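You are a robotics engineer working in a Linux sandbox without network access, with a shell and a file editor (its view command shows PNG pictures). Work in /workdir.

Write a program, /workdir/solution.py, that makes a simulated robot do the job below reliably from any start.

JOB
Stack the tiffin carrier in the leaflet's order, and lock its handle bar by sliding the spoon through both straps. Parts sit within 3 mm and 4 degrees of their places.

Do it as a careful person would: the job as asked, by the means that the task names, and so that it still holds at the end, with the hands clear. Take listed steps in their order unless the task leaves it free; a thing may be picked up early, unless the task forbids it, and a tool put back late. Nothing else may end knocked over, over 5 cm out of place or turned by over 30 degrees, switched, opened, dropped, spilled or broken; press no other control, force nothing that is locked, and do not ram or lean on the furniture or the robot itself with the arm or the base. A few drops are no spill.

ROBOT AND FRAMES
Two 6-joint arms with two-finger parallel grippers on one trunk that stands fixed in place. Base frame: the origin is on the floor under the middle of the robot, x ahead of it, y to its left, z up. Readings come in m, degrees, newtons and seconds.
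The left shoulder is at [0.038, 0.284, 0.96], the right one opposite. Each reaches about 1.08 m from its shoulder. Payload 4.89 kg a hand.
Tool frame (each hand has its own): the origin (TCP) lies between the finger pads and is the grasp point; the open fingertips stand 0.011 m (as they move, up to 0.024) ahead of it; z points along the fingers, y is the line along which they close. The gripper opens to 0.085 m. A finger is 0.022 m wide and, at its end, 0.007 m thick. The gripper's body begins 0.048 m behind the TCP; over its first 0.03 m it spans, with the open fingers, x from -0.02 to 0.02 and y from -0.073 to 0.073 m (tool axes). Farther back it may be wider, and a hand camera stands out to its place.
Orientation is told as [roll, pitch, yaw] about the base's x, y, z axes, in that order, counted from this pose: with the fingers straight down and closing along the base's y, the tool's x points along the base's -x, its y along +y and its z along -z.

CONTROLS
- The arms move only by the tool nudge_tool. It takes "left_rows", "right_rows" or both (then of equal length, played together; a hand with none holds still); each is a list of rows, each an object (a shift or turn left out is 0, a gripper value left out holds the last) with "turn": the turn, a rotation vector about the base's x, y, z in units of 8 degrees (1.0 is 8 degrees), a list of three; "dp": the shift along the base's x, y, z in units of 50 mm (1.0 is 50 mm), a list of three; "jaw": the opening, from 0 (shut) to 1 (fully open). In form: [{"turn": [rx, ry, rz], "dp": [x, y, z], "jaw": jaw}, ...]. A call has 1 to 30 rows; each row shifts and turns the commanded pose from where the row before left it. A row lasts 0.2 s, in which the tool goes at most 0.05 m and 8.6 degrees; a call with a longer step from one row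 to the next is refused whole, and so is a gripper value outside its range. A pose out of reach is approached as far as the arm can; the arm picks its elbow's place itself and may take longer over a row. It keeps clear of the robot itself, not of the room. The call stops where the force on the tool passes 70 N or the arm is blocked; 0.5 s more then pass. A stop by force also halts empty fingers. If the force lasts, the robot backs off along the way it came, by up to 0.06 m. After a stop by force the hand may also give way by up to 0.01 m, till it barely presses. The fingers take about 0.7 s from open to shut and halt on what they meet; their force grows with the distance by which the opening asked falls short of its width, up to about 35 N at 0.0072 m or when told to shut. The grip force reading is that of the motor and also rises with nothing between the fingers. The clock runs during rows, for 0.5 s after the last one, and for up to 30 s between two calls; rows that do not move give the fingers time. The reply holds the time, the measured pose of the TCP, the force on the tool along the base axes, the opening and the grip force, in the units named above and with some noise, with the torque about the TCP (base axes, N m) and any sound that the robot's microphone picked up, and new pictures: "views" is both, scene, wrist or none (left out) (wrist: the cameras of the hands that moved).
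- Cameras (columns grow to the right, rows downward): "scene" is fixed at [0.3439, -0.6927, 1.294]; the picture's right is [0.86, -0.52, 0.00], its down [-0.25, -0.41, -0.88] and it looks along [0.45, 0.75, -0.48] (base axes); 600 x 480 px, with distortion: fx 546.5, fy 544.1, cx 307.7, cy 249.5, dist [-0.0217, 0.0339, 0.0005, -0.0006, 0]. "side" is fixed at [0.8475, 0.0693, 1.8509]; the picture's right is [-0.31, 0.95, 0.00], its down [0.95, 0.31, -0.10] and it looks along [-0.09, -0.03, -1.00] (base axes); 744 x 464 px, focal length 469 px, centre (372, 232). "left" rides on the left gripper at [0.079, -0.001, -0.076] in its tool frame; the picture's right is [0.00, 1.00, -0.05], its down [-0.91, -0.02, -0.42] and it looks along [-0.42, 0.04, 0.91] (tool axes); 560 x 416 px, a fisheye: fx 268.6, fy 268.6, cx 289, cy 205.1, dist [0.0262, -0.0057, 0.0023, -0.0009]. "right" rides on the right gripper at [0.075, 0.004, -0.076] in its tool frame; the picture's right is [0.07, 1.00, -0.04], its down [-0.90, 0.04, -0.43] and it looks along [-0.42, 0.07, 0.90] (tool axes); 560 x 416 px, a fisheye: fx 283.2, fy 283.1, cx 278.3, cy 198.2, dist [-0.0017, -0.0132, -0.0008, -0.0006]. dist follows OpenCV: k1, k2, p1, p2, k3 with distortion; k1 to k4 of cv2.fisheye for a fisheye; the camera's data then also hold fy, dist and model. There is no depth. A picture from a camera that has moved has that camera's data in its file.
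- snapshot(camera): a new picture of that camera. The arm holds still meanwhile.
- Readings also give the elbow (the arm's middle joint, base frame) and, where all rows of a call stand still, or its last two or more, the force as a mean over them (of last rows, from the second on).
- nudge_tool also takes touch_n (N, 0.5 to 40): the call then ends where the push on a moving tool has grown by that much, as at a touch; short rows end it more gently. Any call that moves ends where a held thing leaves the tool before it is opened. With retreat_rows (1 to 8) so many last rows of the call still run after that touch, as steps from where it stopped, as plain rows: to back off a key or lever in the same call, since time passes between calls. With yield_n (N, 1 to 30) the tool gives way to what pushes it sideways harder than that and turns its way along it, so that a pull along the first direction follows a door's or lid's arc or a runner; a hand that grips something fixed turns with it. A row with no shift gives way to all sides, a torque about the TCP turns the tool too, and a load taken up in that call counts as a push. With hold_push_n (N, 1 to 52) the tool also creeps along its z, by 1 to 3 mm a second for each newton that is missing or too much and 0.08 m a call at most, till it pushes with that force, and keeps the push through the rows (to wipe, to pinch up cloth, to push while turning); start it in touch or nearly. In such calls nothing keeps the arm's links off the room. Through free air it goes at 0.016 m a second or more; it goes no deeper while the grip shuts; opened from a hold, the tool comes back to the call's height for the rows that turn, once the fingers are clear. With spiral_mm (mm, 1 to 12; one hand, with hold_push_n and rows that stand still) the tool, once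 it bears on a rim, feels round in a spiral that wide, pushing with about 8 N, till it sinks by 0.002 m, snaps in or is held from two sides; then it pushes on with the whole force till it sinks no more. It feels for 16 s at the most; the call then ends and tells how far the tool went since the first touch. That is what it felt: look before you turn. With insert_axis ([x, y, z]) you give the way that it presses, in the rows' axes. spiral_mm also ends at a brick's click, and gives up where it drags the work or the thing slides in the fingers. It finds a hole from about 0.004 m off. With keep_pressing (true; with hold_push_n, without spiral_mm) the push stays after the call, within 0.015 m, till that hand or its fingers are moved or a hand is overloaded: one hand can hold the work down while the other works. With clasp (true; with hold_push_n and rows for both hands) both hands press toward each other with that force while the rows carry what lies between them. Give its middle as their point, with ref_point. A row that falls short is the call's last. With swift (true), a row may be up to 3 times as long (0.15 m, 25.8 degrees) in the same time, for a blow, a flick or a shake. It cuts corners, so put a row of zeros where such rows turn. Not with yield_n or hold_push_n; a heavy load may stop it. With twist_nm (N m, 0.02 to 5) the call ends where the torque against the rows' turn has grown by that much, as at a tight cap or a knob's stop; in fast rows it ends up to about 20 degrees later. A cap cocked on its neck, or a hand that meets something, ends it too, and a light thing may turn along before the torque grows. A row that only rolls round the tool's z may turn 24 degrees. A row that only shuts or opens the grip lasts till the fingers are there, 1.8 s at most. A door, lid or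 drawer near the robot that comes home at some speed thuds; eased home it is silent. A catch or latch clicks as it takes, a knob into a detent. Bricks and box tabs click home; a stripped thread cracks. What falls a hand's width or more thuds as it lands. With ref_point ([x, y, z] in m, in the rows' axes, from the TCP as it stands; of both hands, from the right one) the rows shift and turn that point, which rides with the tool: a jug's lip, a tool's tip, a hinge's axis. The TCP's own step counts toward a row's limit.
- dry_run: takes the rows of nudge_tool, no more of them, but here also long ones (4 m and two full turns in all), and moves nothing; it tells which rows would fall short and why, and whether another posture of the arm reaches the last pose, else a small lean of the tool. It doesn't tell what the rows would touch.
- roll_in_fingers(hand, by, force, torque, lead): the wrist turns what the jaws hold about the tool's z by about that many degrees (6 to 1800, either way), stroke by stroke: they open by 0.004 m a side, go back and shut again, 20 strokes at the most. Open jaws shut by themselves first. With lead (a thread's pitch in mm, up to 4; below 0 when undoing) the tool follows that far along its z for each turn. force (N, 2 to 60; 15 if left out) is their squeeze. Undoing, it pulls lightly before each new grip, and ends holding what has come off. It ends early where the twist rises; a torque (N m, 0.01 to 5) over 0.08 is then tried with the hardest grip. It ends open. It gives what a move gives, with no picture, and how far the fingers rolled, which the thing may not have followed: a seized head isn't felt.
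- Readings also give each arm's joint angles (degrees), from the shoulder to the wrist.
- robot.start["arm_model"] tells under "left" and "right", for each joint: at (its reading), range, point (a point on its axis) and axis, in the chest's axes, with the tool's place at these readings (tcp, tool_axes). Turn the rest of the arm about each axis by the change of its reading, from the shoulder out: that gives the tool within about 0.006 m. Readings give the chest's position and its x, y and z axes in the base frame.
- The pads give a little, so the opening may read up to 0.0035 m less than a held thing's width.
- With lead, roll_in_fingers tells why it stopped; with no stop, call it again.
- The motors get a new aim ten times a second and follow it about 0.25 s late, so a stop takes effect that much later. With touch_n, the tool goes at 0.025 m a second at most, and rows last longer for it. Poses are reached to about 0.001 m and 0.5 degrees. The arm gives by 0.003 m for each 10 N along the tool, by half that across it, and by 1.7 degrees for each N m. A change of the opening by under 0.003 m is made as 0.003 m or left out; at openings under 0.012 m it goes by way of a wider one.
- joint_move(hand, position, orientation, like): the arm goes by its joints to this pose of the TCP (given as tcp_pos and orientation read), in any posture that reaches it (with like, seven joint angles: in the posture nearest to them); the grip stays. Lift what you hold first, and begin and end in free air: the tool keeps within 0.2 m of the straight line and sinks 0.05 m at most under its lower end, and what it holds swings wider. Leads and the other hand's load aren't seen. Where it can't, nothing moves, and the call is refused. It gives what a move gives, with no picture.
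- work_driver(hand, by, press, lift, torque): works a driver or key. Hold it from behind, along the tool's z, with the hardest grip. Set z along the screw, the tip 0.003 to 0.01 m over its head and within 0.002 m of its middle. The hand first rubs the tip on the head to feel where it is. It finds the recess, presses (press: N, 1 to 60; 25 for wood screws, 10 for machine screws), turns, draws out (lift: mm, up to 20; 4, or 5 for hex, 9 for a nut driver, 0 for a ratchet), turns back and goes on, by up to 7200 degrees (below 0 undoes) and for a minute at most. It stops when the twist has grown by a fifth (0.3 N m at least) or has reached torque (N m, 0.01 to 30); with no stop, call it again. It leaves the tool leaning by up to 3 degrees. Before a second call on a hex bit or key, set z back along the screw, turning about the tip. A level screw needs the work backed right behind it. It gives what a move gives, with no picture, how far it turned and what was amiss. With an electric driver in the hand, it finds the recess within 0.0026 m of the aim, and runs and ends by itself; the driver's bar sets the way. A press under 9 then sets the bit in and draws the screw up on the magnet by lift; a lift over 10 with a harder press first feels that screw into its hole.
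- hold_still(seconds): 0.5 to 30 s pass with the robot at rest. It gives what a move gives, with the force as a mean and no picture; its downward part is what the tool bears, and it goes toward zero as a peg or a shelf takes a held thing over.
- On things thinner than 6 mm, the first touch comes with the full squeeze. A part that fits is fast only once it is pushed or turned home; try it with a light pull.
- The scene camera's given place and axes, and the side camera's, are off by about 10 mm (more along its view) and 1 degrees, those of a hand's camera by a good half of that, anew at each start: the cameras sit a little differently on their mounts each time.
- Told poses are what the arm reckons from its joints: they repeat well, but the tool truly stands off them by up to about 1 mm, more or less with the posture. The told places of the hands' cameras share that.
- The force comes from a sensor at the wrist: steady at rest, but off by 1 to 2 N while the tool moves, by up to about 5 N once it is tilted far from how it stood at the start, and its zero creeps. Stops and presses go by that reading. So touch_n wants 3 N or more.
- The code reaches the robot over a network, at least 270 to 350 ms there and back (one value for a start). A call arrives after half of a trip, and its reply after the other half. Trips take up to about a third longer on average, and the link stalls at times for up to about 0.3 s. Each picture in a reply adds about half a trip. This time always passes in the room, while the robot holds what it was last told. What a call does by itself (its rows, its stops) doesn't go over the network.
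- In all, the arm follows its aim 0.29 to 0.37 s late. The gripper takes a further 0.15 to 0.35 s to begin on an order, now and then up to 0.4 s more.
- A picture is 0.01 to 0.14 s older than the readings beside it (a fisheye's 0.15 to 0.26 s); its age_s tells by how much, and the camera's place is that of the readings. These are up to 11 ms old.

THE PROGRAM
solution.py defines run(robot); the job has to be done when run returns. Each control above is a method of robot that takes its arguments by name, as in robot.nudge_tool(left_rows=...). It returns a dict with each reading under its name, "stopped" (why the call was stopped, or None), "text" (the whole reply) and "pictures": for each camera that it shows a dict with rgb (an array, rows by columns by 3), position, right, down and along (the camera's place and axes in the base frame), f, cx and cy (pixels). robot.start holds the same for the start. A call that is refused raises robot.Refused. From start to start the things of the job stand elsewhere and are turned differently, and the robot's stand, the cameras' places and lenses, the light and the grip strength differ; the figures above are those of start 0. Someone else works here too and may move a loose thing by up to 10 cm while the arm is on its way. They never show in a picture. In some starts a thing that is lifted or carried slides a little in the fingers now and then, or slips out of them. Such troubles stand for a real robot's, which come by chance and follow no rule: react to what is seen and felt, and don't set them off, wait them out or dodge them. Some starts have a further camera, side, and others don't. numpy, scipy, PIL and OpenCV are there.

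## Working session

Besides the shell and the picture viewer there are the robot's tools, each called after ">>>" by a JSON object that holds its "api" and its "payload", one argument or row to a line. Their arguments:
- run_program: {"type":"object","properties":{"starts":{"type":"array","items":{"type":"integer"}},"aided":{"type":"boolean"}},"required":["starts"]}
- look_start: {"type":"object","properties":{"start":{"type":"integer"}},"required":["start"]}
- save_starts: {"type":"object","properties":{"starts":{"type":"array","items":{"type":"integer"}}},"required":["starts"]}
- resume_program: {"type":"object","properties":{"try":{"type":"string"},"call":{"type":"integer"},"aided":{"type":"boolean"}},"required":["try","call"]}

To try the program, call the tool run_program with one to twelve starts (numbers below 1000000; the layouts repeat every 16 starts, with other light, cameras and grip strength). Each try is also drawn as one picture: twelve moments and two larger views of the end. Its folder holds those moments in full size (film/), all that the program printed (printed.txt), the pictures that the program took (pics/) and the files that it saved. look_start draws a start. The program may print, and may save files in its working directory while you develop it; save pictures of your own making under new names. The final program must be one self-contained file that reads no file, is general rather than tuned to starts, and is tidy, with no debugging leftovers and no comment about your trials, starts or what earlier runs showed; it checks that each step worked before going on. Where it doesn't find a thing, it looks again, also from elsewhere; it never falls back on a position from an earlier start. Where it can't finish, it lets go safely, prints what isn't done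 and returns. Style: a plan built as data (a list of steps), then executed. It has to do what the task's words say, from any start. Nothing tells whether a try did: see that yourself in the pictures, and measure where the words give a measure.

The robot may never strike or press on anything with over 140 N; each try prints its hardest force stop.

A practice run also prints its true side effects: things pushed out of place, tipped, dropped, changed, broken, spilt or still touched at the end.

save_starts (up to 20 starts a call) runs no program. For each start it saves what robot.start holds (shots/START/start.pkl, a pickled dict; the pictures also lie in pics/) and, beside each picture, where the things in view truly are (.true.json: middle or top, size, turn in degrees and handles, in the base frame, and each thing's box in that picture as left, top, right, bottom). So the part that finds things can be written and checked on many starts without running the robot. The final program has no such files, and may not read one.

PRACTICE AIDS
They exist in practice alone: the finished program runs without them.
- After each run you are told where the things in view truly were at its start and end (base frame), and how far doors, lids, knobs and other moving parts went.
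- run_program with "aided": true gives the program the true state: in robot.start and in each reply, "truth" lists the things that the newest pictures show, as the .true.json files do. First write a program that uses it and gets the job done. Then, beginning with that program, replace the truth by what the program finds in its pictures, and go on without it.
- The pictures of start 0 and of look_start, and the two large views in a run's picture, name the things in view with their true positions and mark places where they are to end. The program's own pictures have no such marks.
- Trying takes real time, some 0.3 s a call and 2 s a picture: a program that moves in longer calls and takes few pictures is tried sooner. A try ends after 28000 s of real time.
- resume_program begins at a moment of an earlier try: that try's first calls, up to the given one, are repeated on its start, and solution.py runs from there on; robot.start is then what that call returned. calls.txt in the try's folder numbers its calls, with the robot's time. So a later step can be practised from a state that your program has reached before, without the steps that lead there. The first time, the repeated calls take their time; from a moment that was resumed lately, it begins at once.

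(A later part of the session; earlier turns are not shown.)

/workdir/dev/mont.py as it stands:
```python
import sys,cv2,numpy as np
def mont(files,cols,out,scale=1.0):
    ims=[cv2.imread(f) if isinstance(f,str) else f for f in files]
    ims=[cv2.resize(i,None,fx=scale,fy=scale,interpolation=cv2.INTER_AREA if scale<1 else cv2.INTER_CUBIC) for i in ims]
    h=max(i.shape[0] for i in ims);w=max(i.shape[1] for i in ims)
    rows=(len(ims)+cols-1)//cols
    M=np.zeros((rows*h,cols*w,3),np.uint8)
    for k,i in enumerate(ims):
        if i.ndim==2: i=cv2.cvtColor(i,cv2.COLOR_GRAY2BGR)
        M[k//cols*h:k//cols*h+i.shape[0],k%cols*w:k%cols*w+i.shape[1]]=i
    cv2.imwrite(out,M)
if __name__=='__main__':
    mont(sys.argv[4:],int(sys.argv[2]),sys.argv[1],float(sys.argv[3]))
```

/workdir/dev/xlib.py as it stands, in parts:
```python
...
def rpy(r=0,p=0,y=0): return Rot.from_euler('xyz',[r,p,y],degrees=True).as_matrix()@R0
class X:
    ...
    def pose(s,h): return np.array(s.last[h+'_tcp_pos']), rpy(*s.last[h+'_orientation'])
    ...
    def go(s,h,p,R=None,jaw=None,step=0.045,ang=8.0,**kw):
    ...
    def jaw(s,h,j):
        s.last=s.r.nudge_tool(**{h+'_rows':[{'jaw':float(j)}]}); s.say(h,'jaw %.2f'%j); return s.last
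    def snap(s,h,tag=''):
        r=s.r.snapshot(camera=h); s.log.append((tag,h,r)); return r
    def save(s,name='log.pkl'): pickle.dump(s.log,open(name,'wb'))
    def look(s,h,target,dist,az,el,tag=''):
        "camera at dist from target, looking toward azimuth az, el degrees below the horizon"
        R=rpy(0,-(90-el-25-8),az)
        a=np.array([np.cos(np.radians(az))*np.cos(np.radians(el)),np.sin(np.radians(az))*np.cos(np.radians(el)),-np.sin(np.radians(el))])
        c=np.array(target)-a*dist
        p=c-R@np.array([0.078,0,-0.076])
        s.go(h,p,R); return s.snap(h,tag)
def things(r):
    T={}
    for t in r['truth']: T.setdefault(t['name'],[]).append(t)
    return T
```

View /workdir/runs/007_start0/film.png

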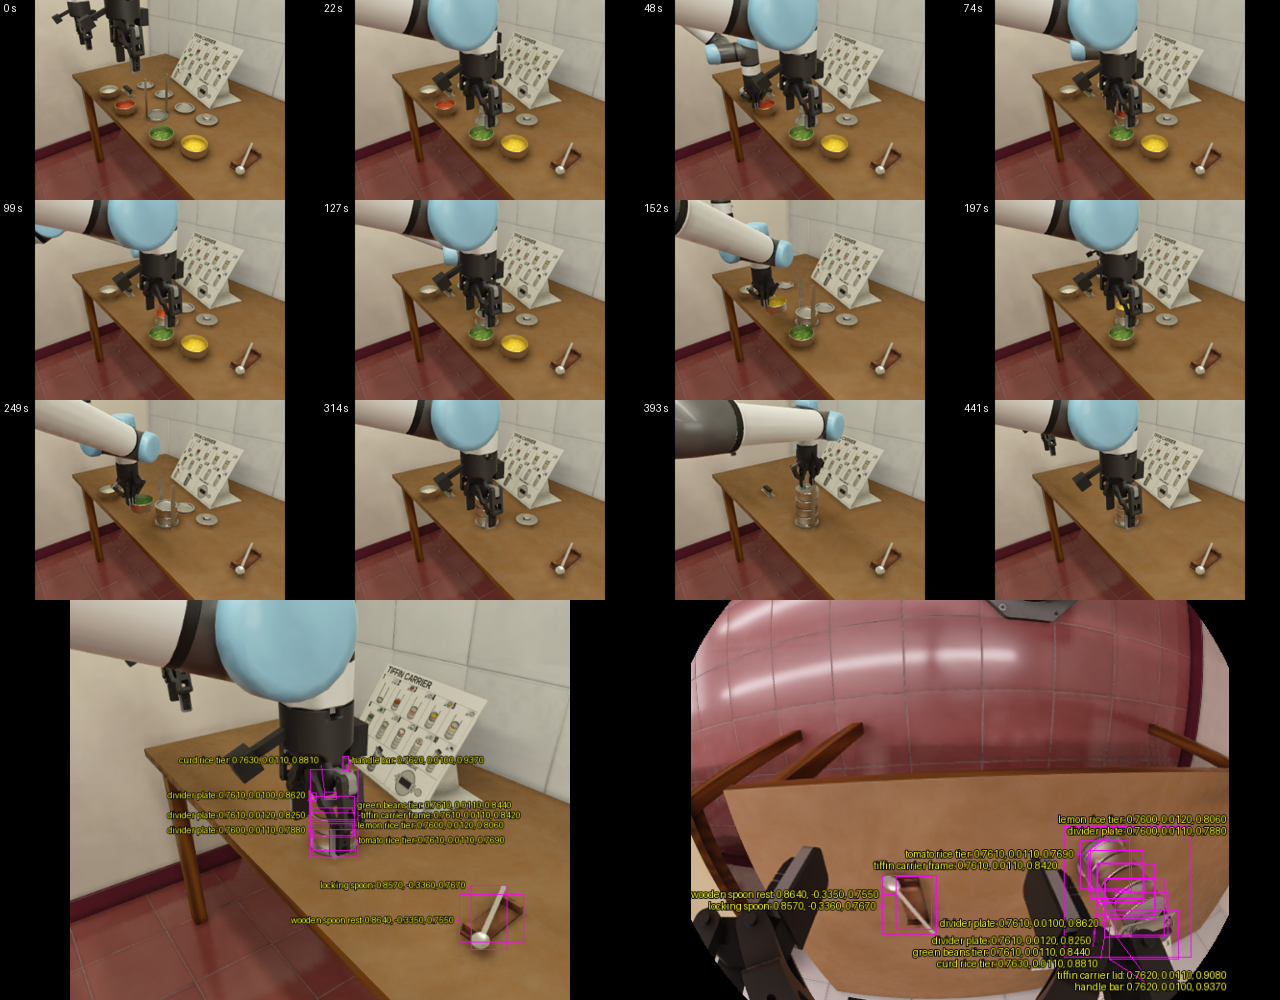

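```bash
cd /workdir && tail -5 runs/007_start0/calls.txt && tail -3 runs/007_start0/printed.txt | cut -c1-3000; ls runs/007_start0 runs/007_start0/pics | head -100 | tr '\n' ' '; python3 dev/mont.py dev/m1.png 4 0.6 $(for i in 0 1 2 3 4 5 6 7 8 9 10 11 12 13 14 15; do echo shots/$i/pics/000_scene.png; done)
```

```text
237 435.1 s nudge_tool
238 437.5 s nudge_tool
239 437.8 s snapshot
240 440.7 s nudge_tool
241 441.0 s snapshot
go [0.6996 0.011  0.9495] ->t 437.5 [0.7008, 0.0096, 0.9491] [-0.1, -51.6, 0.2] F [-1.1, -0.9, 1.0] T [0.04, 0.02, 0.11] gap 0.0851 0.1  []
go [0.55 0.3  1.02] ->t 440.7 [0.5505, 0.2983, 1.0202] [0.0, -0.3, 0.1] F [0.5, -0.2, 0.6] T [0.01, 0.05, 0.0] gap 0.0851 0.1  []
[{'name': 'tiffin carrier frame', 'centre': [0.761, 0.011, 0.842], 'size': [0.102, 0.102, 0.195], 'yaw': -91.0, 'tilt': 0, 'foot_top_z': [0.744, 0.94]}, {'name': 'tomato rice tier', 'centre': [0.761, 0.011, 0.769], 'size': [0.091, 0.091, 0.044], 'yaw': -81.0, 'tilt': 0, 'foot_top_z': [0.747, 0.791]}, {'name': 'divider plate', 'centre': [0.76, 0.011, 0.788], 'size': [0.093, 0.093, 0.01], 'yaw': -90.0, 'tilt': 0, 'foot_top_z': [0.782, 0.793]}, {'name': 'lemon rice tier', 'centre': [0.76, 0.012, 0.806], 'size': [0.091, 0.091, 0.044], 'yaw': -97.0, 'tilt': 0, 'foot_top_z': [0.785, 0.828]}, {'name': 'divider plate', 'centre': [0.761, 0.012, 0.825], 'size': [0.093, 0.093, 0.01], 'yaw': -148.0, 'tilt': 0, 'foot_top_z': [0.82, 0.83]}, {'name': 'green beans tier', 'centre': [0.761, 0.011, 0.844], 'size': [0.091, 0.091, 0.044], 'yaw': -19.0, 'tilt': 0, 'foot_top_z': [0.822, 0.866]}, {'name': 'divider plate', 'centre': [0.761, 0.01, 0.862], 'size': [0.093, 0.093, 0.01], 'yaw': 178.0, 'tilt': 0, 'foot_top_z': [0.857, 0.867]}, {'name': 'curd rice tier', 'centre': [0.763, 0.011, 0.881], 'size':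 [0.091, 0.091, 0.044], 'yaw': 33.0, 'tilt': 0, 'foot_top_z': [0.859, 0.903]}, {'name': 'tiffin carrier lid', 'centre': [0.762, 0.011, 0.908], 'size': [0.093, 0.093, 0.024], 'yaw': 101.0, 'tilt': 0, 'foot_top_z': [0.896, 0.92]}, {'name': 'handle bar', 'centre': [0.762, 0.01, 0.937], 'size': [0.12, 0.032, 0.034], 'yaw': 89.0, 'tilt': 0, 'foot_top_z': [0.92, 0.954]}, {'name': 'locking spoon', 'centre': [0.857, -0.336, 0.767], 'size': [0.175, 0.028, 0.007], 'yaw': -153.0, 'tilt': 0, 'foot_top_z': [0.763, 0.77]}, {'name': 'wooden spoon rest', 'centre': [0.864, -0.335, 0.755], 'size': [0.125, 0.042, 0.022], 'yaw': -171.0, 'tilt': 0, 'foot_top_z': [0.744, 0.766]}]
runs/007_start0: calls.txt film film.png log.pkl pics printed.txt solution.py  runs/007_start0/pics: 000_left.json 000_left.png 000_right.json 000_right.png 000_scene.json 000_scene.png 000_side.json 000_side.png 015_left.json 015_left.png 018_left.json 018_left.png 024_left.json 024_left.png 029_left.json 029_left.png 037_left.json 037_left.png 040_left.json 040_left.png 043_left.json 043_left.png 047_left.json 047_left.png 051_left.json 051_left.png 056_left.json 056_left.png 062_left.json 062_left.png 069_left.json 069_left.png 076_left.json 076_left.png 080_left.json 080_left.png 083_left.json 083_left.png 085_left.json 085_left.png 090_left.json 090_left.png 092_left.json 092_left.png 097_right.json 097_right.png 105_right.json 105_right.png 108_right.json 108_right.png 110_right.json 110_right.png 113_right.json 113_right.png 116_right.json 116_right.png 121_right.json 121_right.png 127_left.json 127_left.png 132_left.json 132_left.png 139_left.json 139_left.png 143_left.json 143_left.png 145_left.json 145_left.png 147_left.json 147_left.png 152_left.json 152_left.png 154_left.json 154_left.png 159_right.json 159_right.png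 165_right.json 165_right.png 169_right.json 169_right.png 171_right.json 171_right.png 173_right.json 173_right.png 177_right.json 177_right.png 181_right.json 181_right.png 187_left.json 187_left.png 
```

View /workdir/dev/m1.png

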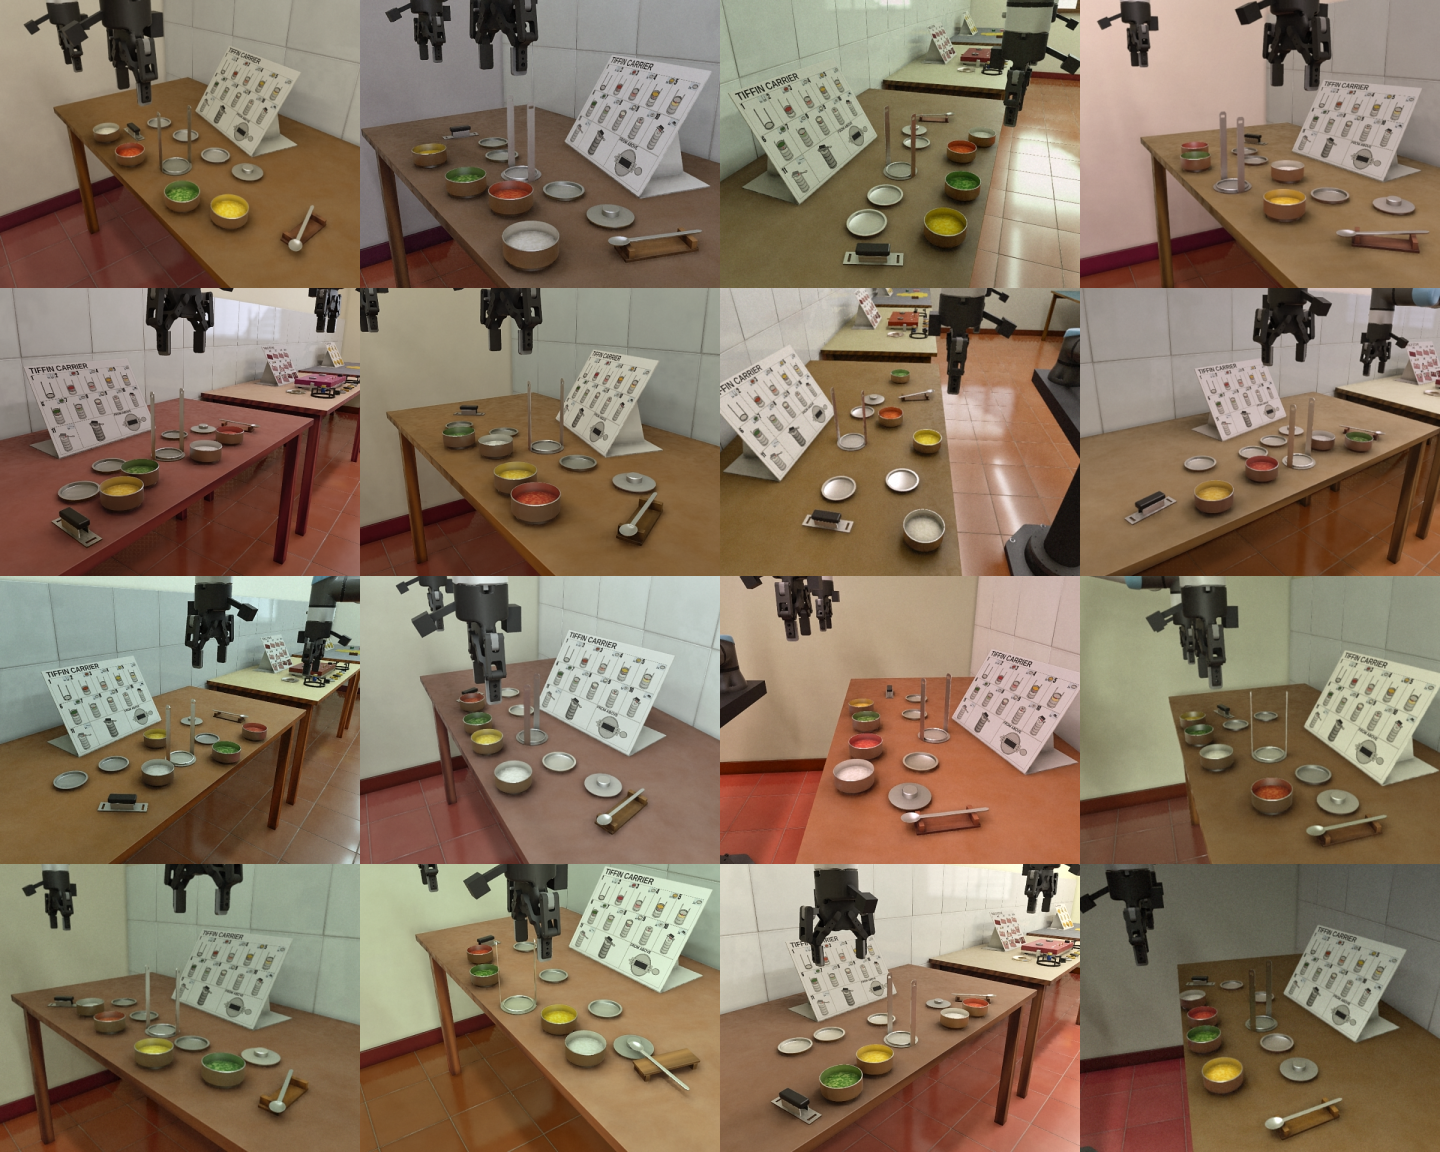

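View /workdir/start0/pics/000_scene.png

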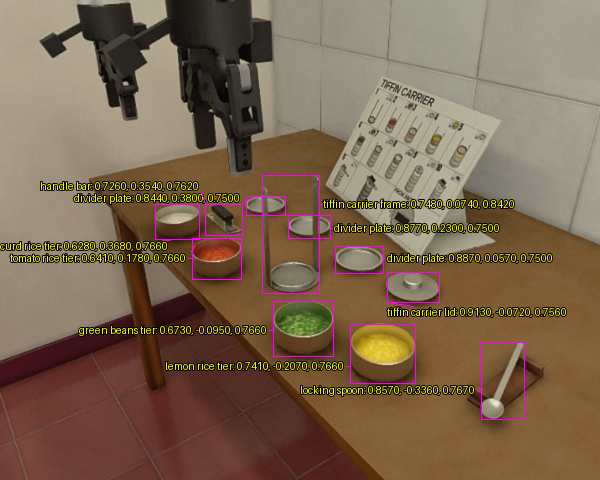

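```bash
cd /workdir && python3 - <<'E'
import json,glob,numpy as np,pickle,cv2,sys
sys.path.insert(0,'dev')
from mont import mont
for s in range(20):
    T={}
    for f in glob.glob(f'shots/{s}/pics/*.true.json'):
        for t in json.load(open(f))['things']: T[t['name']]=t
    if not T: continue
    sp=T.get('locking spoon'); r=T.get('wooden spoon rest'); l=T.get('tiffin carrier leaflet'); fr=T['tiffin carrier frame']
    if sp and r:
        u=np.array([np.cos(np.radians(sp['yaw'])),np.sin(np.radians(sp['yaw']))]); d=np.array(r['centre'][:2])-sp['centre'][:2]
        print(s,sp['centre'],sp['size'],sp['yaw'],sp['tilt'],np.round(np.array(sp['foot_top_z'])-fr['foot_top_z'][0],3),'rest',r['size'],r['yaw'],r['tilt'],round(d@u,3),round(d[1]*u[0]-d[0]*u[1],3),'leaf',l and (l['centre'],l['yaw'],l['size']))
L=pickle.load(open('runs/002_start0/log.pkl','rb'))
mont([np.ascontiguousarray(L[i][2]['pictures'][L[i][1]]['rgb'][::-1,::-1,::-1]) for i in (12,13,14,1,2,3)],3,'dev/m1.png')
d=pickle.load(open('shots/0/start.pkl','rb')); print(d['arm_model'])
E
```

```text
1 [0.819, -0.322, 0.772] [0.177, 0.028, 0.007] 157.0 1 [0.019 0.029] rest [0.138, 0.047, 0.022] 157.0 0 -0.002 0.0 leaf None
3 [0.812, -0.333, 0.767] [0.177, 0.028, 0.007] 150.0 0 [0.019 0.025] rest [0.121, 0.041, 0.022] 135.0 0 -0.004 0.001 leaf None
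5 [0.792, -0.387, 0.756] [0.184, 0.029, 0.007] -161.0 1 [0.02  0.029] rest [0.135, 0.046, 0.024] -161.0 0 -0.001 -0.001 leaf None
6 [0.725, -0.246, 0.764] [0.177, 0.028, 0.007] -148.0 0 [0.018 0.024] rest [0.121, 0.041, 0.02] -166.0 0 -0.008 0.001 leaf None
7 [0.73, -0.396, 0.766] [0.182, 0.029, 0.007] -162.0 0 [0.018 0.026] rest [0.133, 0.045, 0.021] -162.0 0 -0.002 -0.0 leaf None
9 [0.9, -0.337, 0.764] [0.175, 0.027, 0.007] -158.0 1 [0.017 0.028] rest [0.14, 0.048, 0.021] -158.0 0 -0.001 -0.001 leaf None
11 [0.861, -0.445, 0.756] [0.179, 0.028, 0.007] 174.0 1 [0.018 0.026] rest [0.132, 0.045, 0.02] 174.0 0 -0.002 -0.0 leaf None
12 [0.796, -0.516, 0.758] [0.18, 0.028, 0.007] -158.0 0 [0.019 0.026] rest [0.13, 0.044, 0.023] -175.0 0 -0.006 0.001 leaf None
13 [0.908, -0.338, 0.764] [0.173, 0.027, 0.007] 92.0 1 [0.019 0.028] rest [0.137, 0.046, 0.023] 173.0 180 0.003 -0.028 leaf None
17 [0.819, -0.322, 0.772] [0.177, 0.028, 0.007] 157.0 1 [0.019 0.029] rest [0.138, 0.047, 0.022] 157.0 0 -0.002 0.0 leaf None
{'left': {'at': [9.29, 0.25, 0.0, 100.28, 100.54, 90.12, 9.1], 'range': [[-170.0, 170.0], [-95.0, 112.0], [0.0, 0.0], [2.0, 164.0], [-66.0, 273.0], [-170.0, 170.0], [-175.0, 175.0]], 'point': [[0.06, 0.42, 0.0], [0.0377, 0.2838, 0.0], [0.0377, 0.2838, 0.0], [0.0607, 0.4128, 0.425], [0.441, 0.3506, 0.3534], [0.4205, 0.2252, 0.3534], [0.5193, 0.2093, 0.2534]], 'axis': [[0.0, 0.0, -1.0], [0.1614, 0.9869, 0.0], [0.0, 0.0, 0.0], [0.1614, 0.9869, 0.0], [-0.1614, -0.9869, 0.0], [0.9869, -0.1614, 0.0001], [-0.0005, -0.0021, 1.0]], 'slides': [False, False, False, False, False, False, False], 'tcp': [0.5193, 0.2096, 0.1113], 'tool_axes': [[-1.0, 0.0033, -0.0005], [0.0033, 1.0, 0.0021], [0.0005, 0.0021, -1.0]]}, 'right': {'at': [11.47, 1.73, 0.0, 92.39, 94.03, 90.1, 11.41], 'range':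 [[-170.0, 170.0], [-95.0, 112.0], [0.0, 0.0], [2.0, 164.0], [-66.0, 273.0], [-170.0, 170.0], [-175.0, 175.0]], 'point': [[0.06, -0.42, 0.0], [0.0326, -0.2848, 0.0], [0.0326, -0.2848, 0.0], [0.0712, -0.4106, 0.4248], [0.4544, -0.3329, 0.3966], [0.4291, -0.2084, 0.3966], [0.527, -0.1887, 0.2965]], 'axis': [[0.0, 0.0, 1.0], [-0.1988, 0.98, 0.0], [0.0, 0.0, 0.0], [-0.1988, 0.98, 0.0], [0.1988, -0.98, 0.0], [-0.98, -0.1988, 0.0016], [-0.0012, -0.0021, -1.0]], 'slides': [False, False, False, False, False, False, False], 'tcp': [0.5268, -0.189, 0.1544], 'tool_axes': [[-1.0, -0.0011, 0.0012], [-0.0011, 1.0, -0.0021], [-0.0012, -0.0021, -1.0]]}}
```

View /workdir/dev/m1.png

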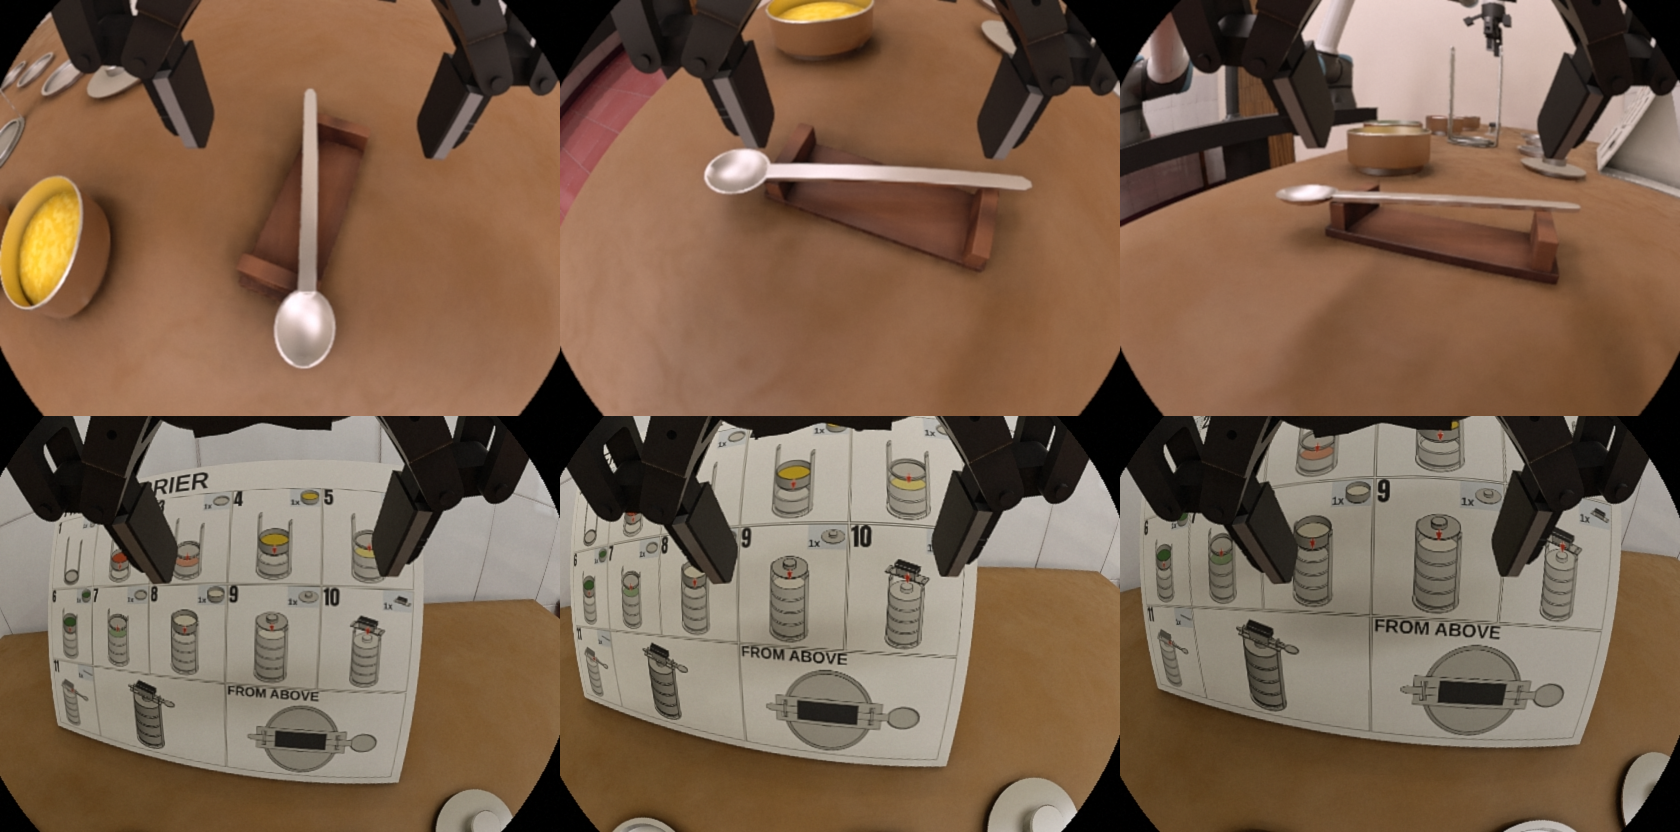

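```bash
cd /workdir && cat dev/xlib.py - > solution.py <<'E'
def run(robot):
    x=X(robot); Z=0.7443
    def tr(h,tag,name):
        T=things(x.snap(h,tag)); t=T.get(name,[None])[0]; print(tag,t,[(q['centre'],q['yaw'],q['tilt']) for q in T.get('tiffin carrier frame',[])]); return t
    F=np.array([0.761,0.011]); h='right'
    x.go('left',[0.6,0.1,1.02],rpy())
    x.look('left',[F[0],F[1]-0.03,0.92],0.19,-10,15,'side')
    c=np.array([0.857,-0.336]); u=np.array([np.cos(np.radians(-153)),np.sin(np.radians(-153))])
    R=rpy(0,0,-153); g=c+0.038*u
    x.go(h,[0.7,-0.35,0.95],rpy(0,0,-80))
    x.go(h,[*g,0.85],R); tr(h,'pre','locking spoon')
    x.go(h,[*g,0.80],R,jaw=0.25)
    x.go(h,[*g,Z+0.022-0.002+0.0246],R,step=0.001,touch_n=3); tr(h,'low','locking spoon')
    x.go(h,[*g,x.pose(h)[0][2]+0.0005],R)
    x.jaw(h,0); tr(h,'grip','locking spoon')
    x.go(h,[*g,0.85],R,step=0.01)
    R=rpy(0,0,-91); a=np.array([np.cos(np.radians(89)),np.sin(np.radians(89))])
    x.go(h,[*(F-a*0.22),0.95],R,step=0.02); t=tr(h,'near','locking spoon'); tr('left','near','locking spoon')
    off=x.pose(h)[0]-np.array([*t['centre'][:2],t['foot_top_z'][1]-0.002])
    for s in (0.153,0.128,0.09,0.045,0.027):
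        x.go(h,np.array([*(F-a*s),Z+0.1830])+off,R,step=0.003,touch_n=3); tr(h,'in%.3f'%s,'locking spoon'); x.snap('left','in%.3f'%s)
    x.jaw(h,0.25); tr('left','rel','locking spoon')
    p=x.pose(h)[0]; x.go(h,p+[0,0,0.04],R,step=0.01); t=tr(h,'up','locking spoon')
    s=(F-t['centre'][:2])@a
    x.go(h,[*(F-a*(s+0.0875+0.011+0.008)),p[2]+0.04],R,jaw=0); x.go(h,[*(F-a*(s+0.0875+0.011+0.008)),p[2]-0.010],R,step=0.01)
    tr(h,'behind','locking spoon')
    x.go(h,[*(F-a*(0.015+0.0875+0.011)),p[2]-0.010],R,step=0.002,touch_n=3); tr(h,'pushed','locking spoon'); x.snap('left','pushed')
    x.go(h,[*(F-a*0.13),p[2]-0.010],R); x.go(h,[*(F-a*0.13),1.0],R); x.go(h,[*(F-a*0.08),1.0],R,jaw=1); tr(h,'end','locking spoon')
    x.save()
E
```

```text
(no output)
```

>>> {"api": "resume_program", "payload": {
  "try": "007_start0",
  "call": 240,
  "aided": true
}}

```text
start 0: the program ran to its end; ended at 508 s after 45 calls; force stops 0; side effects: none; picture: runs/008_start0/film.png
truly, at the start (base frame, m): tiffin carrier frame middle [0.748, 0.074, 0.842], turned 179.0 degrees; tomato rice tier middle [0.641, 0.178, 0.766], turned -81.0 degrees; divider plate middle [0.877, 0.23, 0.75], turned -90.0 degrees; lemon rice tier middle [0.741, -0.207, 0.766], turned -96.0 degrees; divider plate middle [0.844, 0.38, 0.75], turned -149.0 degrees; green beans tier middle [0.673, -0.095, 0.766], turned -20.0 degrees; divider plate middle [0.887, 0.057, 0.75], turned 178.0 degrees; curd rice tier middle [0.628, 0.368, 0.766], turned 33.0 degrees; tiffin carrier lid middle [0.913, -0.072, 0.756], turned 101.0 degrees; handle bar middle [0.726, 0.354, 0.762], turned 93.0 degrees; locking spoon middle [0.857, -0.336, 0.767], turned -153.0 degrees
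truly, at the end (base frame, m): tiffin carrier frame middle [0.761, 0.011, 0.842], turned -91.0 degrees; tomato rice tier middle [0.761, 0.011, 0.769], turned -81.0 degrees; divider plate middle [0.76, 0.011, 0.788], turned -90.0 degrees; lemon rice tier middle [0.76, 0.012, 0.806], turned -97.0 degrees; divider plate middle [0.761, 0.012, 0.825], turned -148.0 degrees; green beans tier middle [0.761, 0.011, 0.844], turned -19.0 degrees; divider plate middle [0.761, 0.01, 0.862], turned 178.0 degrees; curd rice tier middle [0.763, 0.011, 0.881], turned 33.0 degrees; tiffin carrier lid middle [0.762, 0.011, 0.908], turned 101.0 degrees; handle bar middle [0.762, 0.01, 0.937], turned 89.0 degrees; locking spoon middle [0.76, -0.005, 0.924], turned -91.0 degrees; wooden spoon rest middle [0.864, -0.335, 0.755], turned -171.0 degrees
ize': [0.175, 0.028, 0.007], 'yaw': -91.0, 'tilt': 0, 'foot_top_z': [0.922, 0.928]} [([0.761, 0.011, 0.842], -91.0, 0)]
go [ 0.7595 -0.0524  0.9494] ->t 488.0 [0.7584, -0.0521, 0.9487] [-0.1, 0.0, -91.0] F [0.3, -0.4, 0.2] T [0.03, 0.03, -0.02] gap 0.0083 34.7  []
in0.027 {'name': 'locking spoon', 'centre': [0.76, -0.015, 0.925], 'size': [0.175, 0.028, 0.007], 'yaw': -91.0, 'tilt': 0, 'foot_top_z': [0.922, 0.928]} [([0.761, 0.011, 0.842], -91.0, 0)]
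jaw 0.25 ->t 490.8 [0.7586, -0.0523, 0.9488] [-0.1, 0.1, -91.0] F [0.6, -0.2, 0.5] T [0.01, 0.07, -0.01] gap 0.0215 0.1  []
rel {'name': 'locking spoon', 'centre': [0.76, -0.015, 0.924], 'size': [0.175, 0.028, 0.007], 'yaw': -91.0, 'tilt': 0, 'foot_top_z': [0.921, 0.928]} [([0.761, 0.011, 0.842], -91.0, 0)]
go [ 0.7586 -0.0523  0.9888] ->t 493.1 [0.7577, -0.0526, 0.9887] [-0.1, 0.1, -91.0] F [0.5, 0.6, 0.2] T [-0.1, 0.11, -0.02] gap 0.0215 0.1  []
up {'name': 'locking spoon', 'centre': [0.76, -0.015, 0.924], 'size': [0.175, 0.028, 0.007], 'yaw': -91.0, 'tilt': 0, 'foot_top_z': [0.921, 0.928]} [([0.761, 0.011, 0.842], -91.0, 0)]
go [ 0.7587 -0.1215  0.9888] ->t 495.6 [0.7576, -0.1212, 0.9884] [-0.1, 0.1, -91.0] F [0.1, -0.3, 0.4] T [0.02, 0.03, -0.02] gap 0.0 27.8  []
go [ 0.7587 -0.1215  0.9388] ->t 497.8 [0.7572, -0.1212, 0.938] [-0.1, 0.0, -91.0] F [0.5, -0.2, 0.7] T [0.01, 0.07, 0.02] gap 0.0 28.7  []
behind {'name': 'locking spoon', 'centre': [0.76, -0.015, 0.924], 'size': [0.175, 0.028, 0.007], 'yaw': -91.0, 'tilt': 0, 'foot_top_z': [0.921, 0.928]} [([0.761, 0.011, 0.842], -91.0, 0)]
go [ 0.759  -0.1025  0.9388] ->t 501.3 [0.7572, -0.1024, 0.9388] [-0.1, 0.0, -91.0] F [0.5, -0.7, 0.0] T [0.09, 0.1, 0.02] gap 0.0 25.1  []
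pushed {'name': 'locking spoon', 'centre': [0.76, -0.005, 0.924], 'size': [0.175, 0.028, 0.007], 'yaw': -91.0, 'tilt': 0, 'foot_top_z': [0.921, 0.928]} [([0.761, 0.011, 0.842], -91.0, 0)]
go [ 0.7587 -0.119   0.9388] ->t 503.6 [0.7569, -0.1191, 0.9386] [-0.1, 0.1, -91.0] F [0.4, 0.1, -0.4] T [-0.01, 0.09, -0.02] gap 0.0 28.5  []
go [ 0.7587 -0.119   1.    ] ->t 505.0 [0.7574, -0.1192, 0.9995] [-0.1, 0.1, -91.0] F [0.4, -0.3, 0.7] T [0.0, 0.09, 0.01] gap 0.0 28.3  []
go [ 0.7596 -0.069   1.    ] ->t 507.1 [0.7582, -0.0688, 0.9999] [-0.1, -0.1, -91.0] F [0.3, -0.2, -0.1] T [0.02, 0.07, 0.0] gap 0.0851 0.0  []
end {'name': 'locking spoon', 'centre': [0.76, -0.005, 0.924], 'size': [0.175, 0.028, 0.007], 'yaw': -91.0, 'tilt': 0, 'foot_top_z': [0.921, 0.928]} [([0.761, 0.011, 0.842], -91.0, 0)]
```

```bash
cd /workdir && head -22 runs/008_start0/printed.txt | cut -c1-230; python3 - <<'E'
import pickle,numpy as np,sys
sys.path.insert(0,'dev')
from mont import mont
L=pickle.load(open('runs/008_start0/log.pkl','rb'))
print([(i,l[0],l[1]) for i,l in enumerate(L)])
mont([np.ascontiguousarray(L[i][2]['pictures'][L[i][1]]['rgb'][::-1,::-1,::-1]) for i in (0,3,4,6,7,9,15,19,21)],3,'dev/m1.png')
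E
```

```text
go [0.6  0.1  1.02] ->t 442.9 [0.6004, 0.0997, 1.0194] [0.1, 0.2, 0.1] F [-0.4, 0.5, 0.4] T [-0.1, -0.05, -0.01] gap 0.0851 0.1  []
go [ 0.6874 -0.006   0.9649] ->t 445.1 [0.6884, -0.0064, 0.9644] [0.2, -41.6, -10.0] F [-1.0, -1.0, 1.9] T [0.11, 0.08, 0.12] gap 0.0851 0.1  []
go [ 0.7  -0.35  0.95] ->t 448.6 [0.6996, -0.3498, 0.9499] [-0.1, 0.3, -80.1] F [-0.4, -0.1, 0.2] T [-0.02, -0.03, -0.01] gap 0.0851 0.2  []
go [ 0.8231 -0.3533  0.85  ] ->t 451.7 [0.8234, -0.3528, 0.8503] [-0.2, 0.1, -153.0] F [0.2, -0.5, 0.1] T [0.06, 0.04, -0.01] gap 0.0851 0.1  []
pre {'name': 'locking spoon', 'centre': [0.857, -0.336, 0.767], 'size': [0.175, 0.028, 0.007], 'yaw': -153.0, 'tilt': 0, 'foot_top_z': [0.763, 0.77]} [([0.761, 0.011, 0.842], -91.0, 0)]
go [ 0.8231 -0.3533  0.8   ] ->t 454.3 [0.8235, -0.3529, 0.7997] [-0.3, 0.1, -152.9] F [0.6, -0.1, 0.5] T [0.01, 0.1, -0.01] gap 0.0211 0.1  []
go [ 0.8231 -0.3533  0.7889] ->t 457.9 [0.8235, -0.3527, 0.7901] [-0.3, 0.1, -152.9] F [0.1, -0.2, 0.8] T [-0.01, 0.01, 0.01] gap 0.0211 0.2 stopped in row 12 (right hand): the force on the tool changed by as much as was asked; th
low {'name': 'locking spoon', 'centre': [0.857, -0.336, 0.766], 'size': [0.175, 0.028, 0.007], 'yaw': -153.0, 'tilt': 0, 'foot_top_z': [0.763, 0.77]} [([0.761, 0.011, 0.842], -91.0, 0)]
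go [ 0.8231 -0.3533  0.7906] ->t 459.5 [0.8235, -0.3527, 0.7901] [-0.3, 0.1, -152.9] F [-0.2, 0.1, 0.7] T [-0.04, 0.0, 0.01] gap 0.0211 0.0  []
jaw 0.00 ->t 461.3 [0.8234, -0.3527, 0.7904] [-0.3, 0.1, -152.9] F [-0.1, -0.1, 2.2] T [-0.02, 0.05, 0.0] gap 0.0083 34.9  []
grip {'name': 'locking spoon', 'centre': [0.857, -0.337, 0.767], 'size': [0.175, 0.028, 0.007], 'yaw': -153.0, 'tilt': 0, 'foot_top_z': [0.763, 0.77]} [([0.761, 0.011, 0.842], -91.0, 0)]
go [ 0.8231 -0.3533  0.85  ] ->t 464.0 [0.823, -0.3525, 0.8499] [-0.3, 0.1, -152.9] F [0.6, -0.3, -0.6] T [0.04, 0.14, -0.02] gap 0.0083 35.1  []
go [ 0.7572 -0.209   0.95  ] ->t 467.0 [0.757, -0.2084, 0.9501] [-0.1, 0.1, -91.0] F [0.2, -0.3, -0.6] T [0.03, 0.06, -0.01] gap 0.0083 35.5  []
near {'name': 'locking spoon', 'centre': [0.758, -0.172, 0.926], 'size': [0.175, 0.028, 0.007], 'yaw': -91.0, 'tilt': 0, 'foot_top_z': [0.923, 0.93]} [([0.761, 0.011, 0.842], -91.0, 0)]
near {'name': 'locking spoon', 'centre': [0.758, -0.172, 0.926], 'size': [0.175, 0.028, 0.007], 'yaw': -91.0, 'tilt': 0, 'foot_top_z': [0.923, 0.93]} [([0.761, 0.011, 0.842], -91.0, 0)]
go [ 0.7573 -0.1784  0.9494] ->t 471.1 [0.7569, -0.1783, 0.9485] [-0.1, 0.1, -91.0] F [0.4, -0.6, -0.3] T [0.06, 0.08, 0.0] gap 0.0083 34.6  []
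in0.153 {'name': 'locking spoon', 'centre': [0.759, -0.142, 0.925], 'size': [0.175, 0.028, 0.007], 'yaw': -91.0, 'tilt': 0, 'foot_top_z': [0.921, 0.928]} [([0.761, 0.011, 0.842], -91.0, 0)]
go [ 0.7578 -0.1534  0.9494] ->t 474.9 [0.7574, -0.1527, 0.9489] [-0.1, 0.0, -91.0] F [0.0, 0.0, -0.2] T [0.0, 0.0, -0.01] gap 0.0083 35.1  []
in0.128 {'name': 'locking spoon', 'centre': [0.759, -0.116, 0.925], 'size': [0.175, 0.028, 0.007], 'yaw': -91.0, 'tilt': 0, 'foot_top_z': [0.922, 0.929]} [([0.761, 0.011, 0.842], -91.0, 0)]
go [ 0.7584 -0.1154  0.9494] ->t 479.4 [0.7587, -0.1155, 0.9489] [-0.1, 0.0, -91.0] F [0.4, -0.2, -0.6] T [-0.01, 0.08, 0.0] gap 0.0083 35.1  []
in0.090 {'name': 'locking spoon', 'centre': [0.76, -0.079, 0.925], 'size': [0.175, 0.028, 0.007], 'yaw': -91.0, 'tilt': 0, 'foot_top_z': [0.922, 0.929]} [([0.761, 0.011, 0.842], -91.0, 0)]
go [ 0.7592 -0.0704  0.9494] ->t 484.6 [0.7584, -0.0704, 0.9487] [-0.1, 0.0, -91.0] F [-0.1, -0.3, -0.3] T [0.0, 0.01, 0.01] gap 0.0083 34.6  []
[(0, 'side', 'left'), (1, 'pre', 'right'), (2, 'low', 'right'), (3, 'grip', 'right'), (4, 'near', 'right'), (5, 'near', 'left'), (6, 'in0.153', 'right'), (7, 'in0.153', 'left'), (8, 'in0.128', 'right'), (9, 'in0.128', 'left'), (10, 'in0.090', 'right'), (11, 'in0.090', 'left'), (12, 'in0.045', 'right'), (13, 'in0.045', 'left'), (14, 'in0.027', 'right'), (15, 'in0.027', 'left'), (16, 'rel', 'left'), (17, 'up', 'right'), (18, 'behind', 'right'), (19, 'pushed', 'right'), (20, 'pushed', 'left'), (21, 'end', 'right')]
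```

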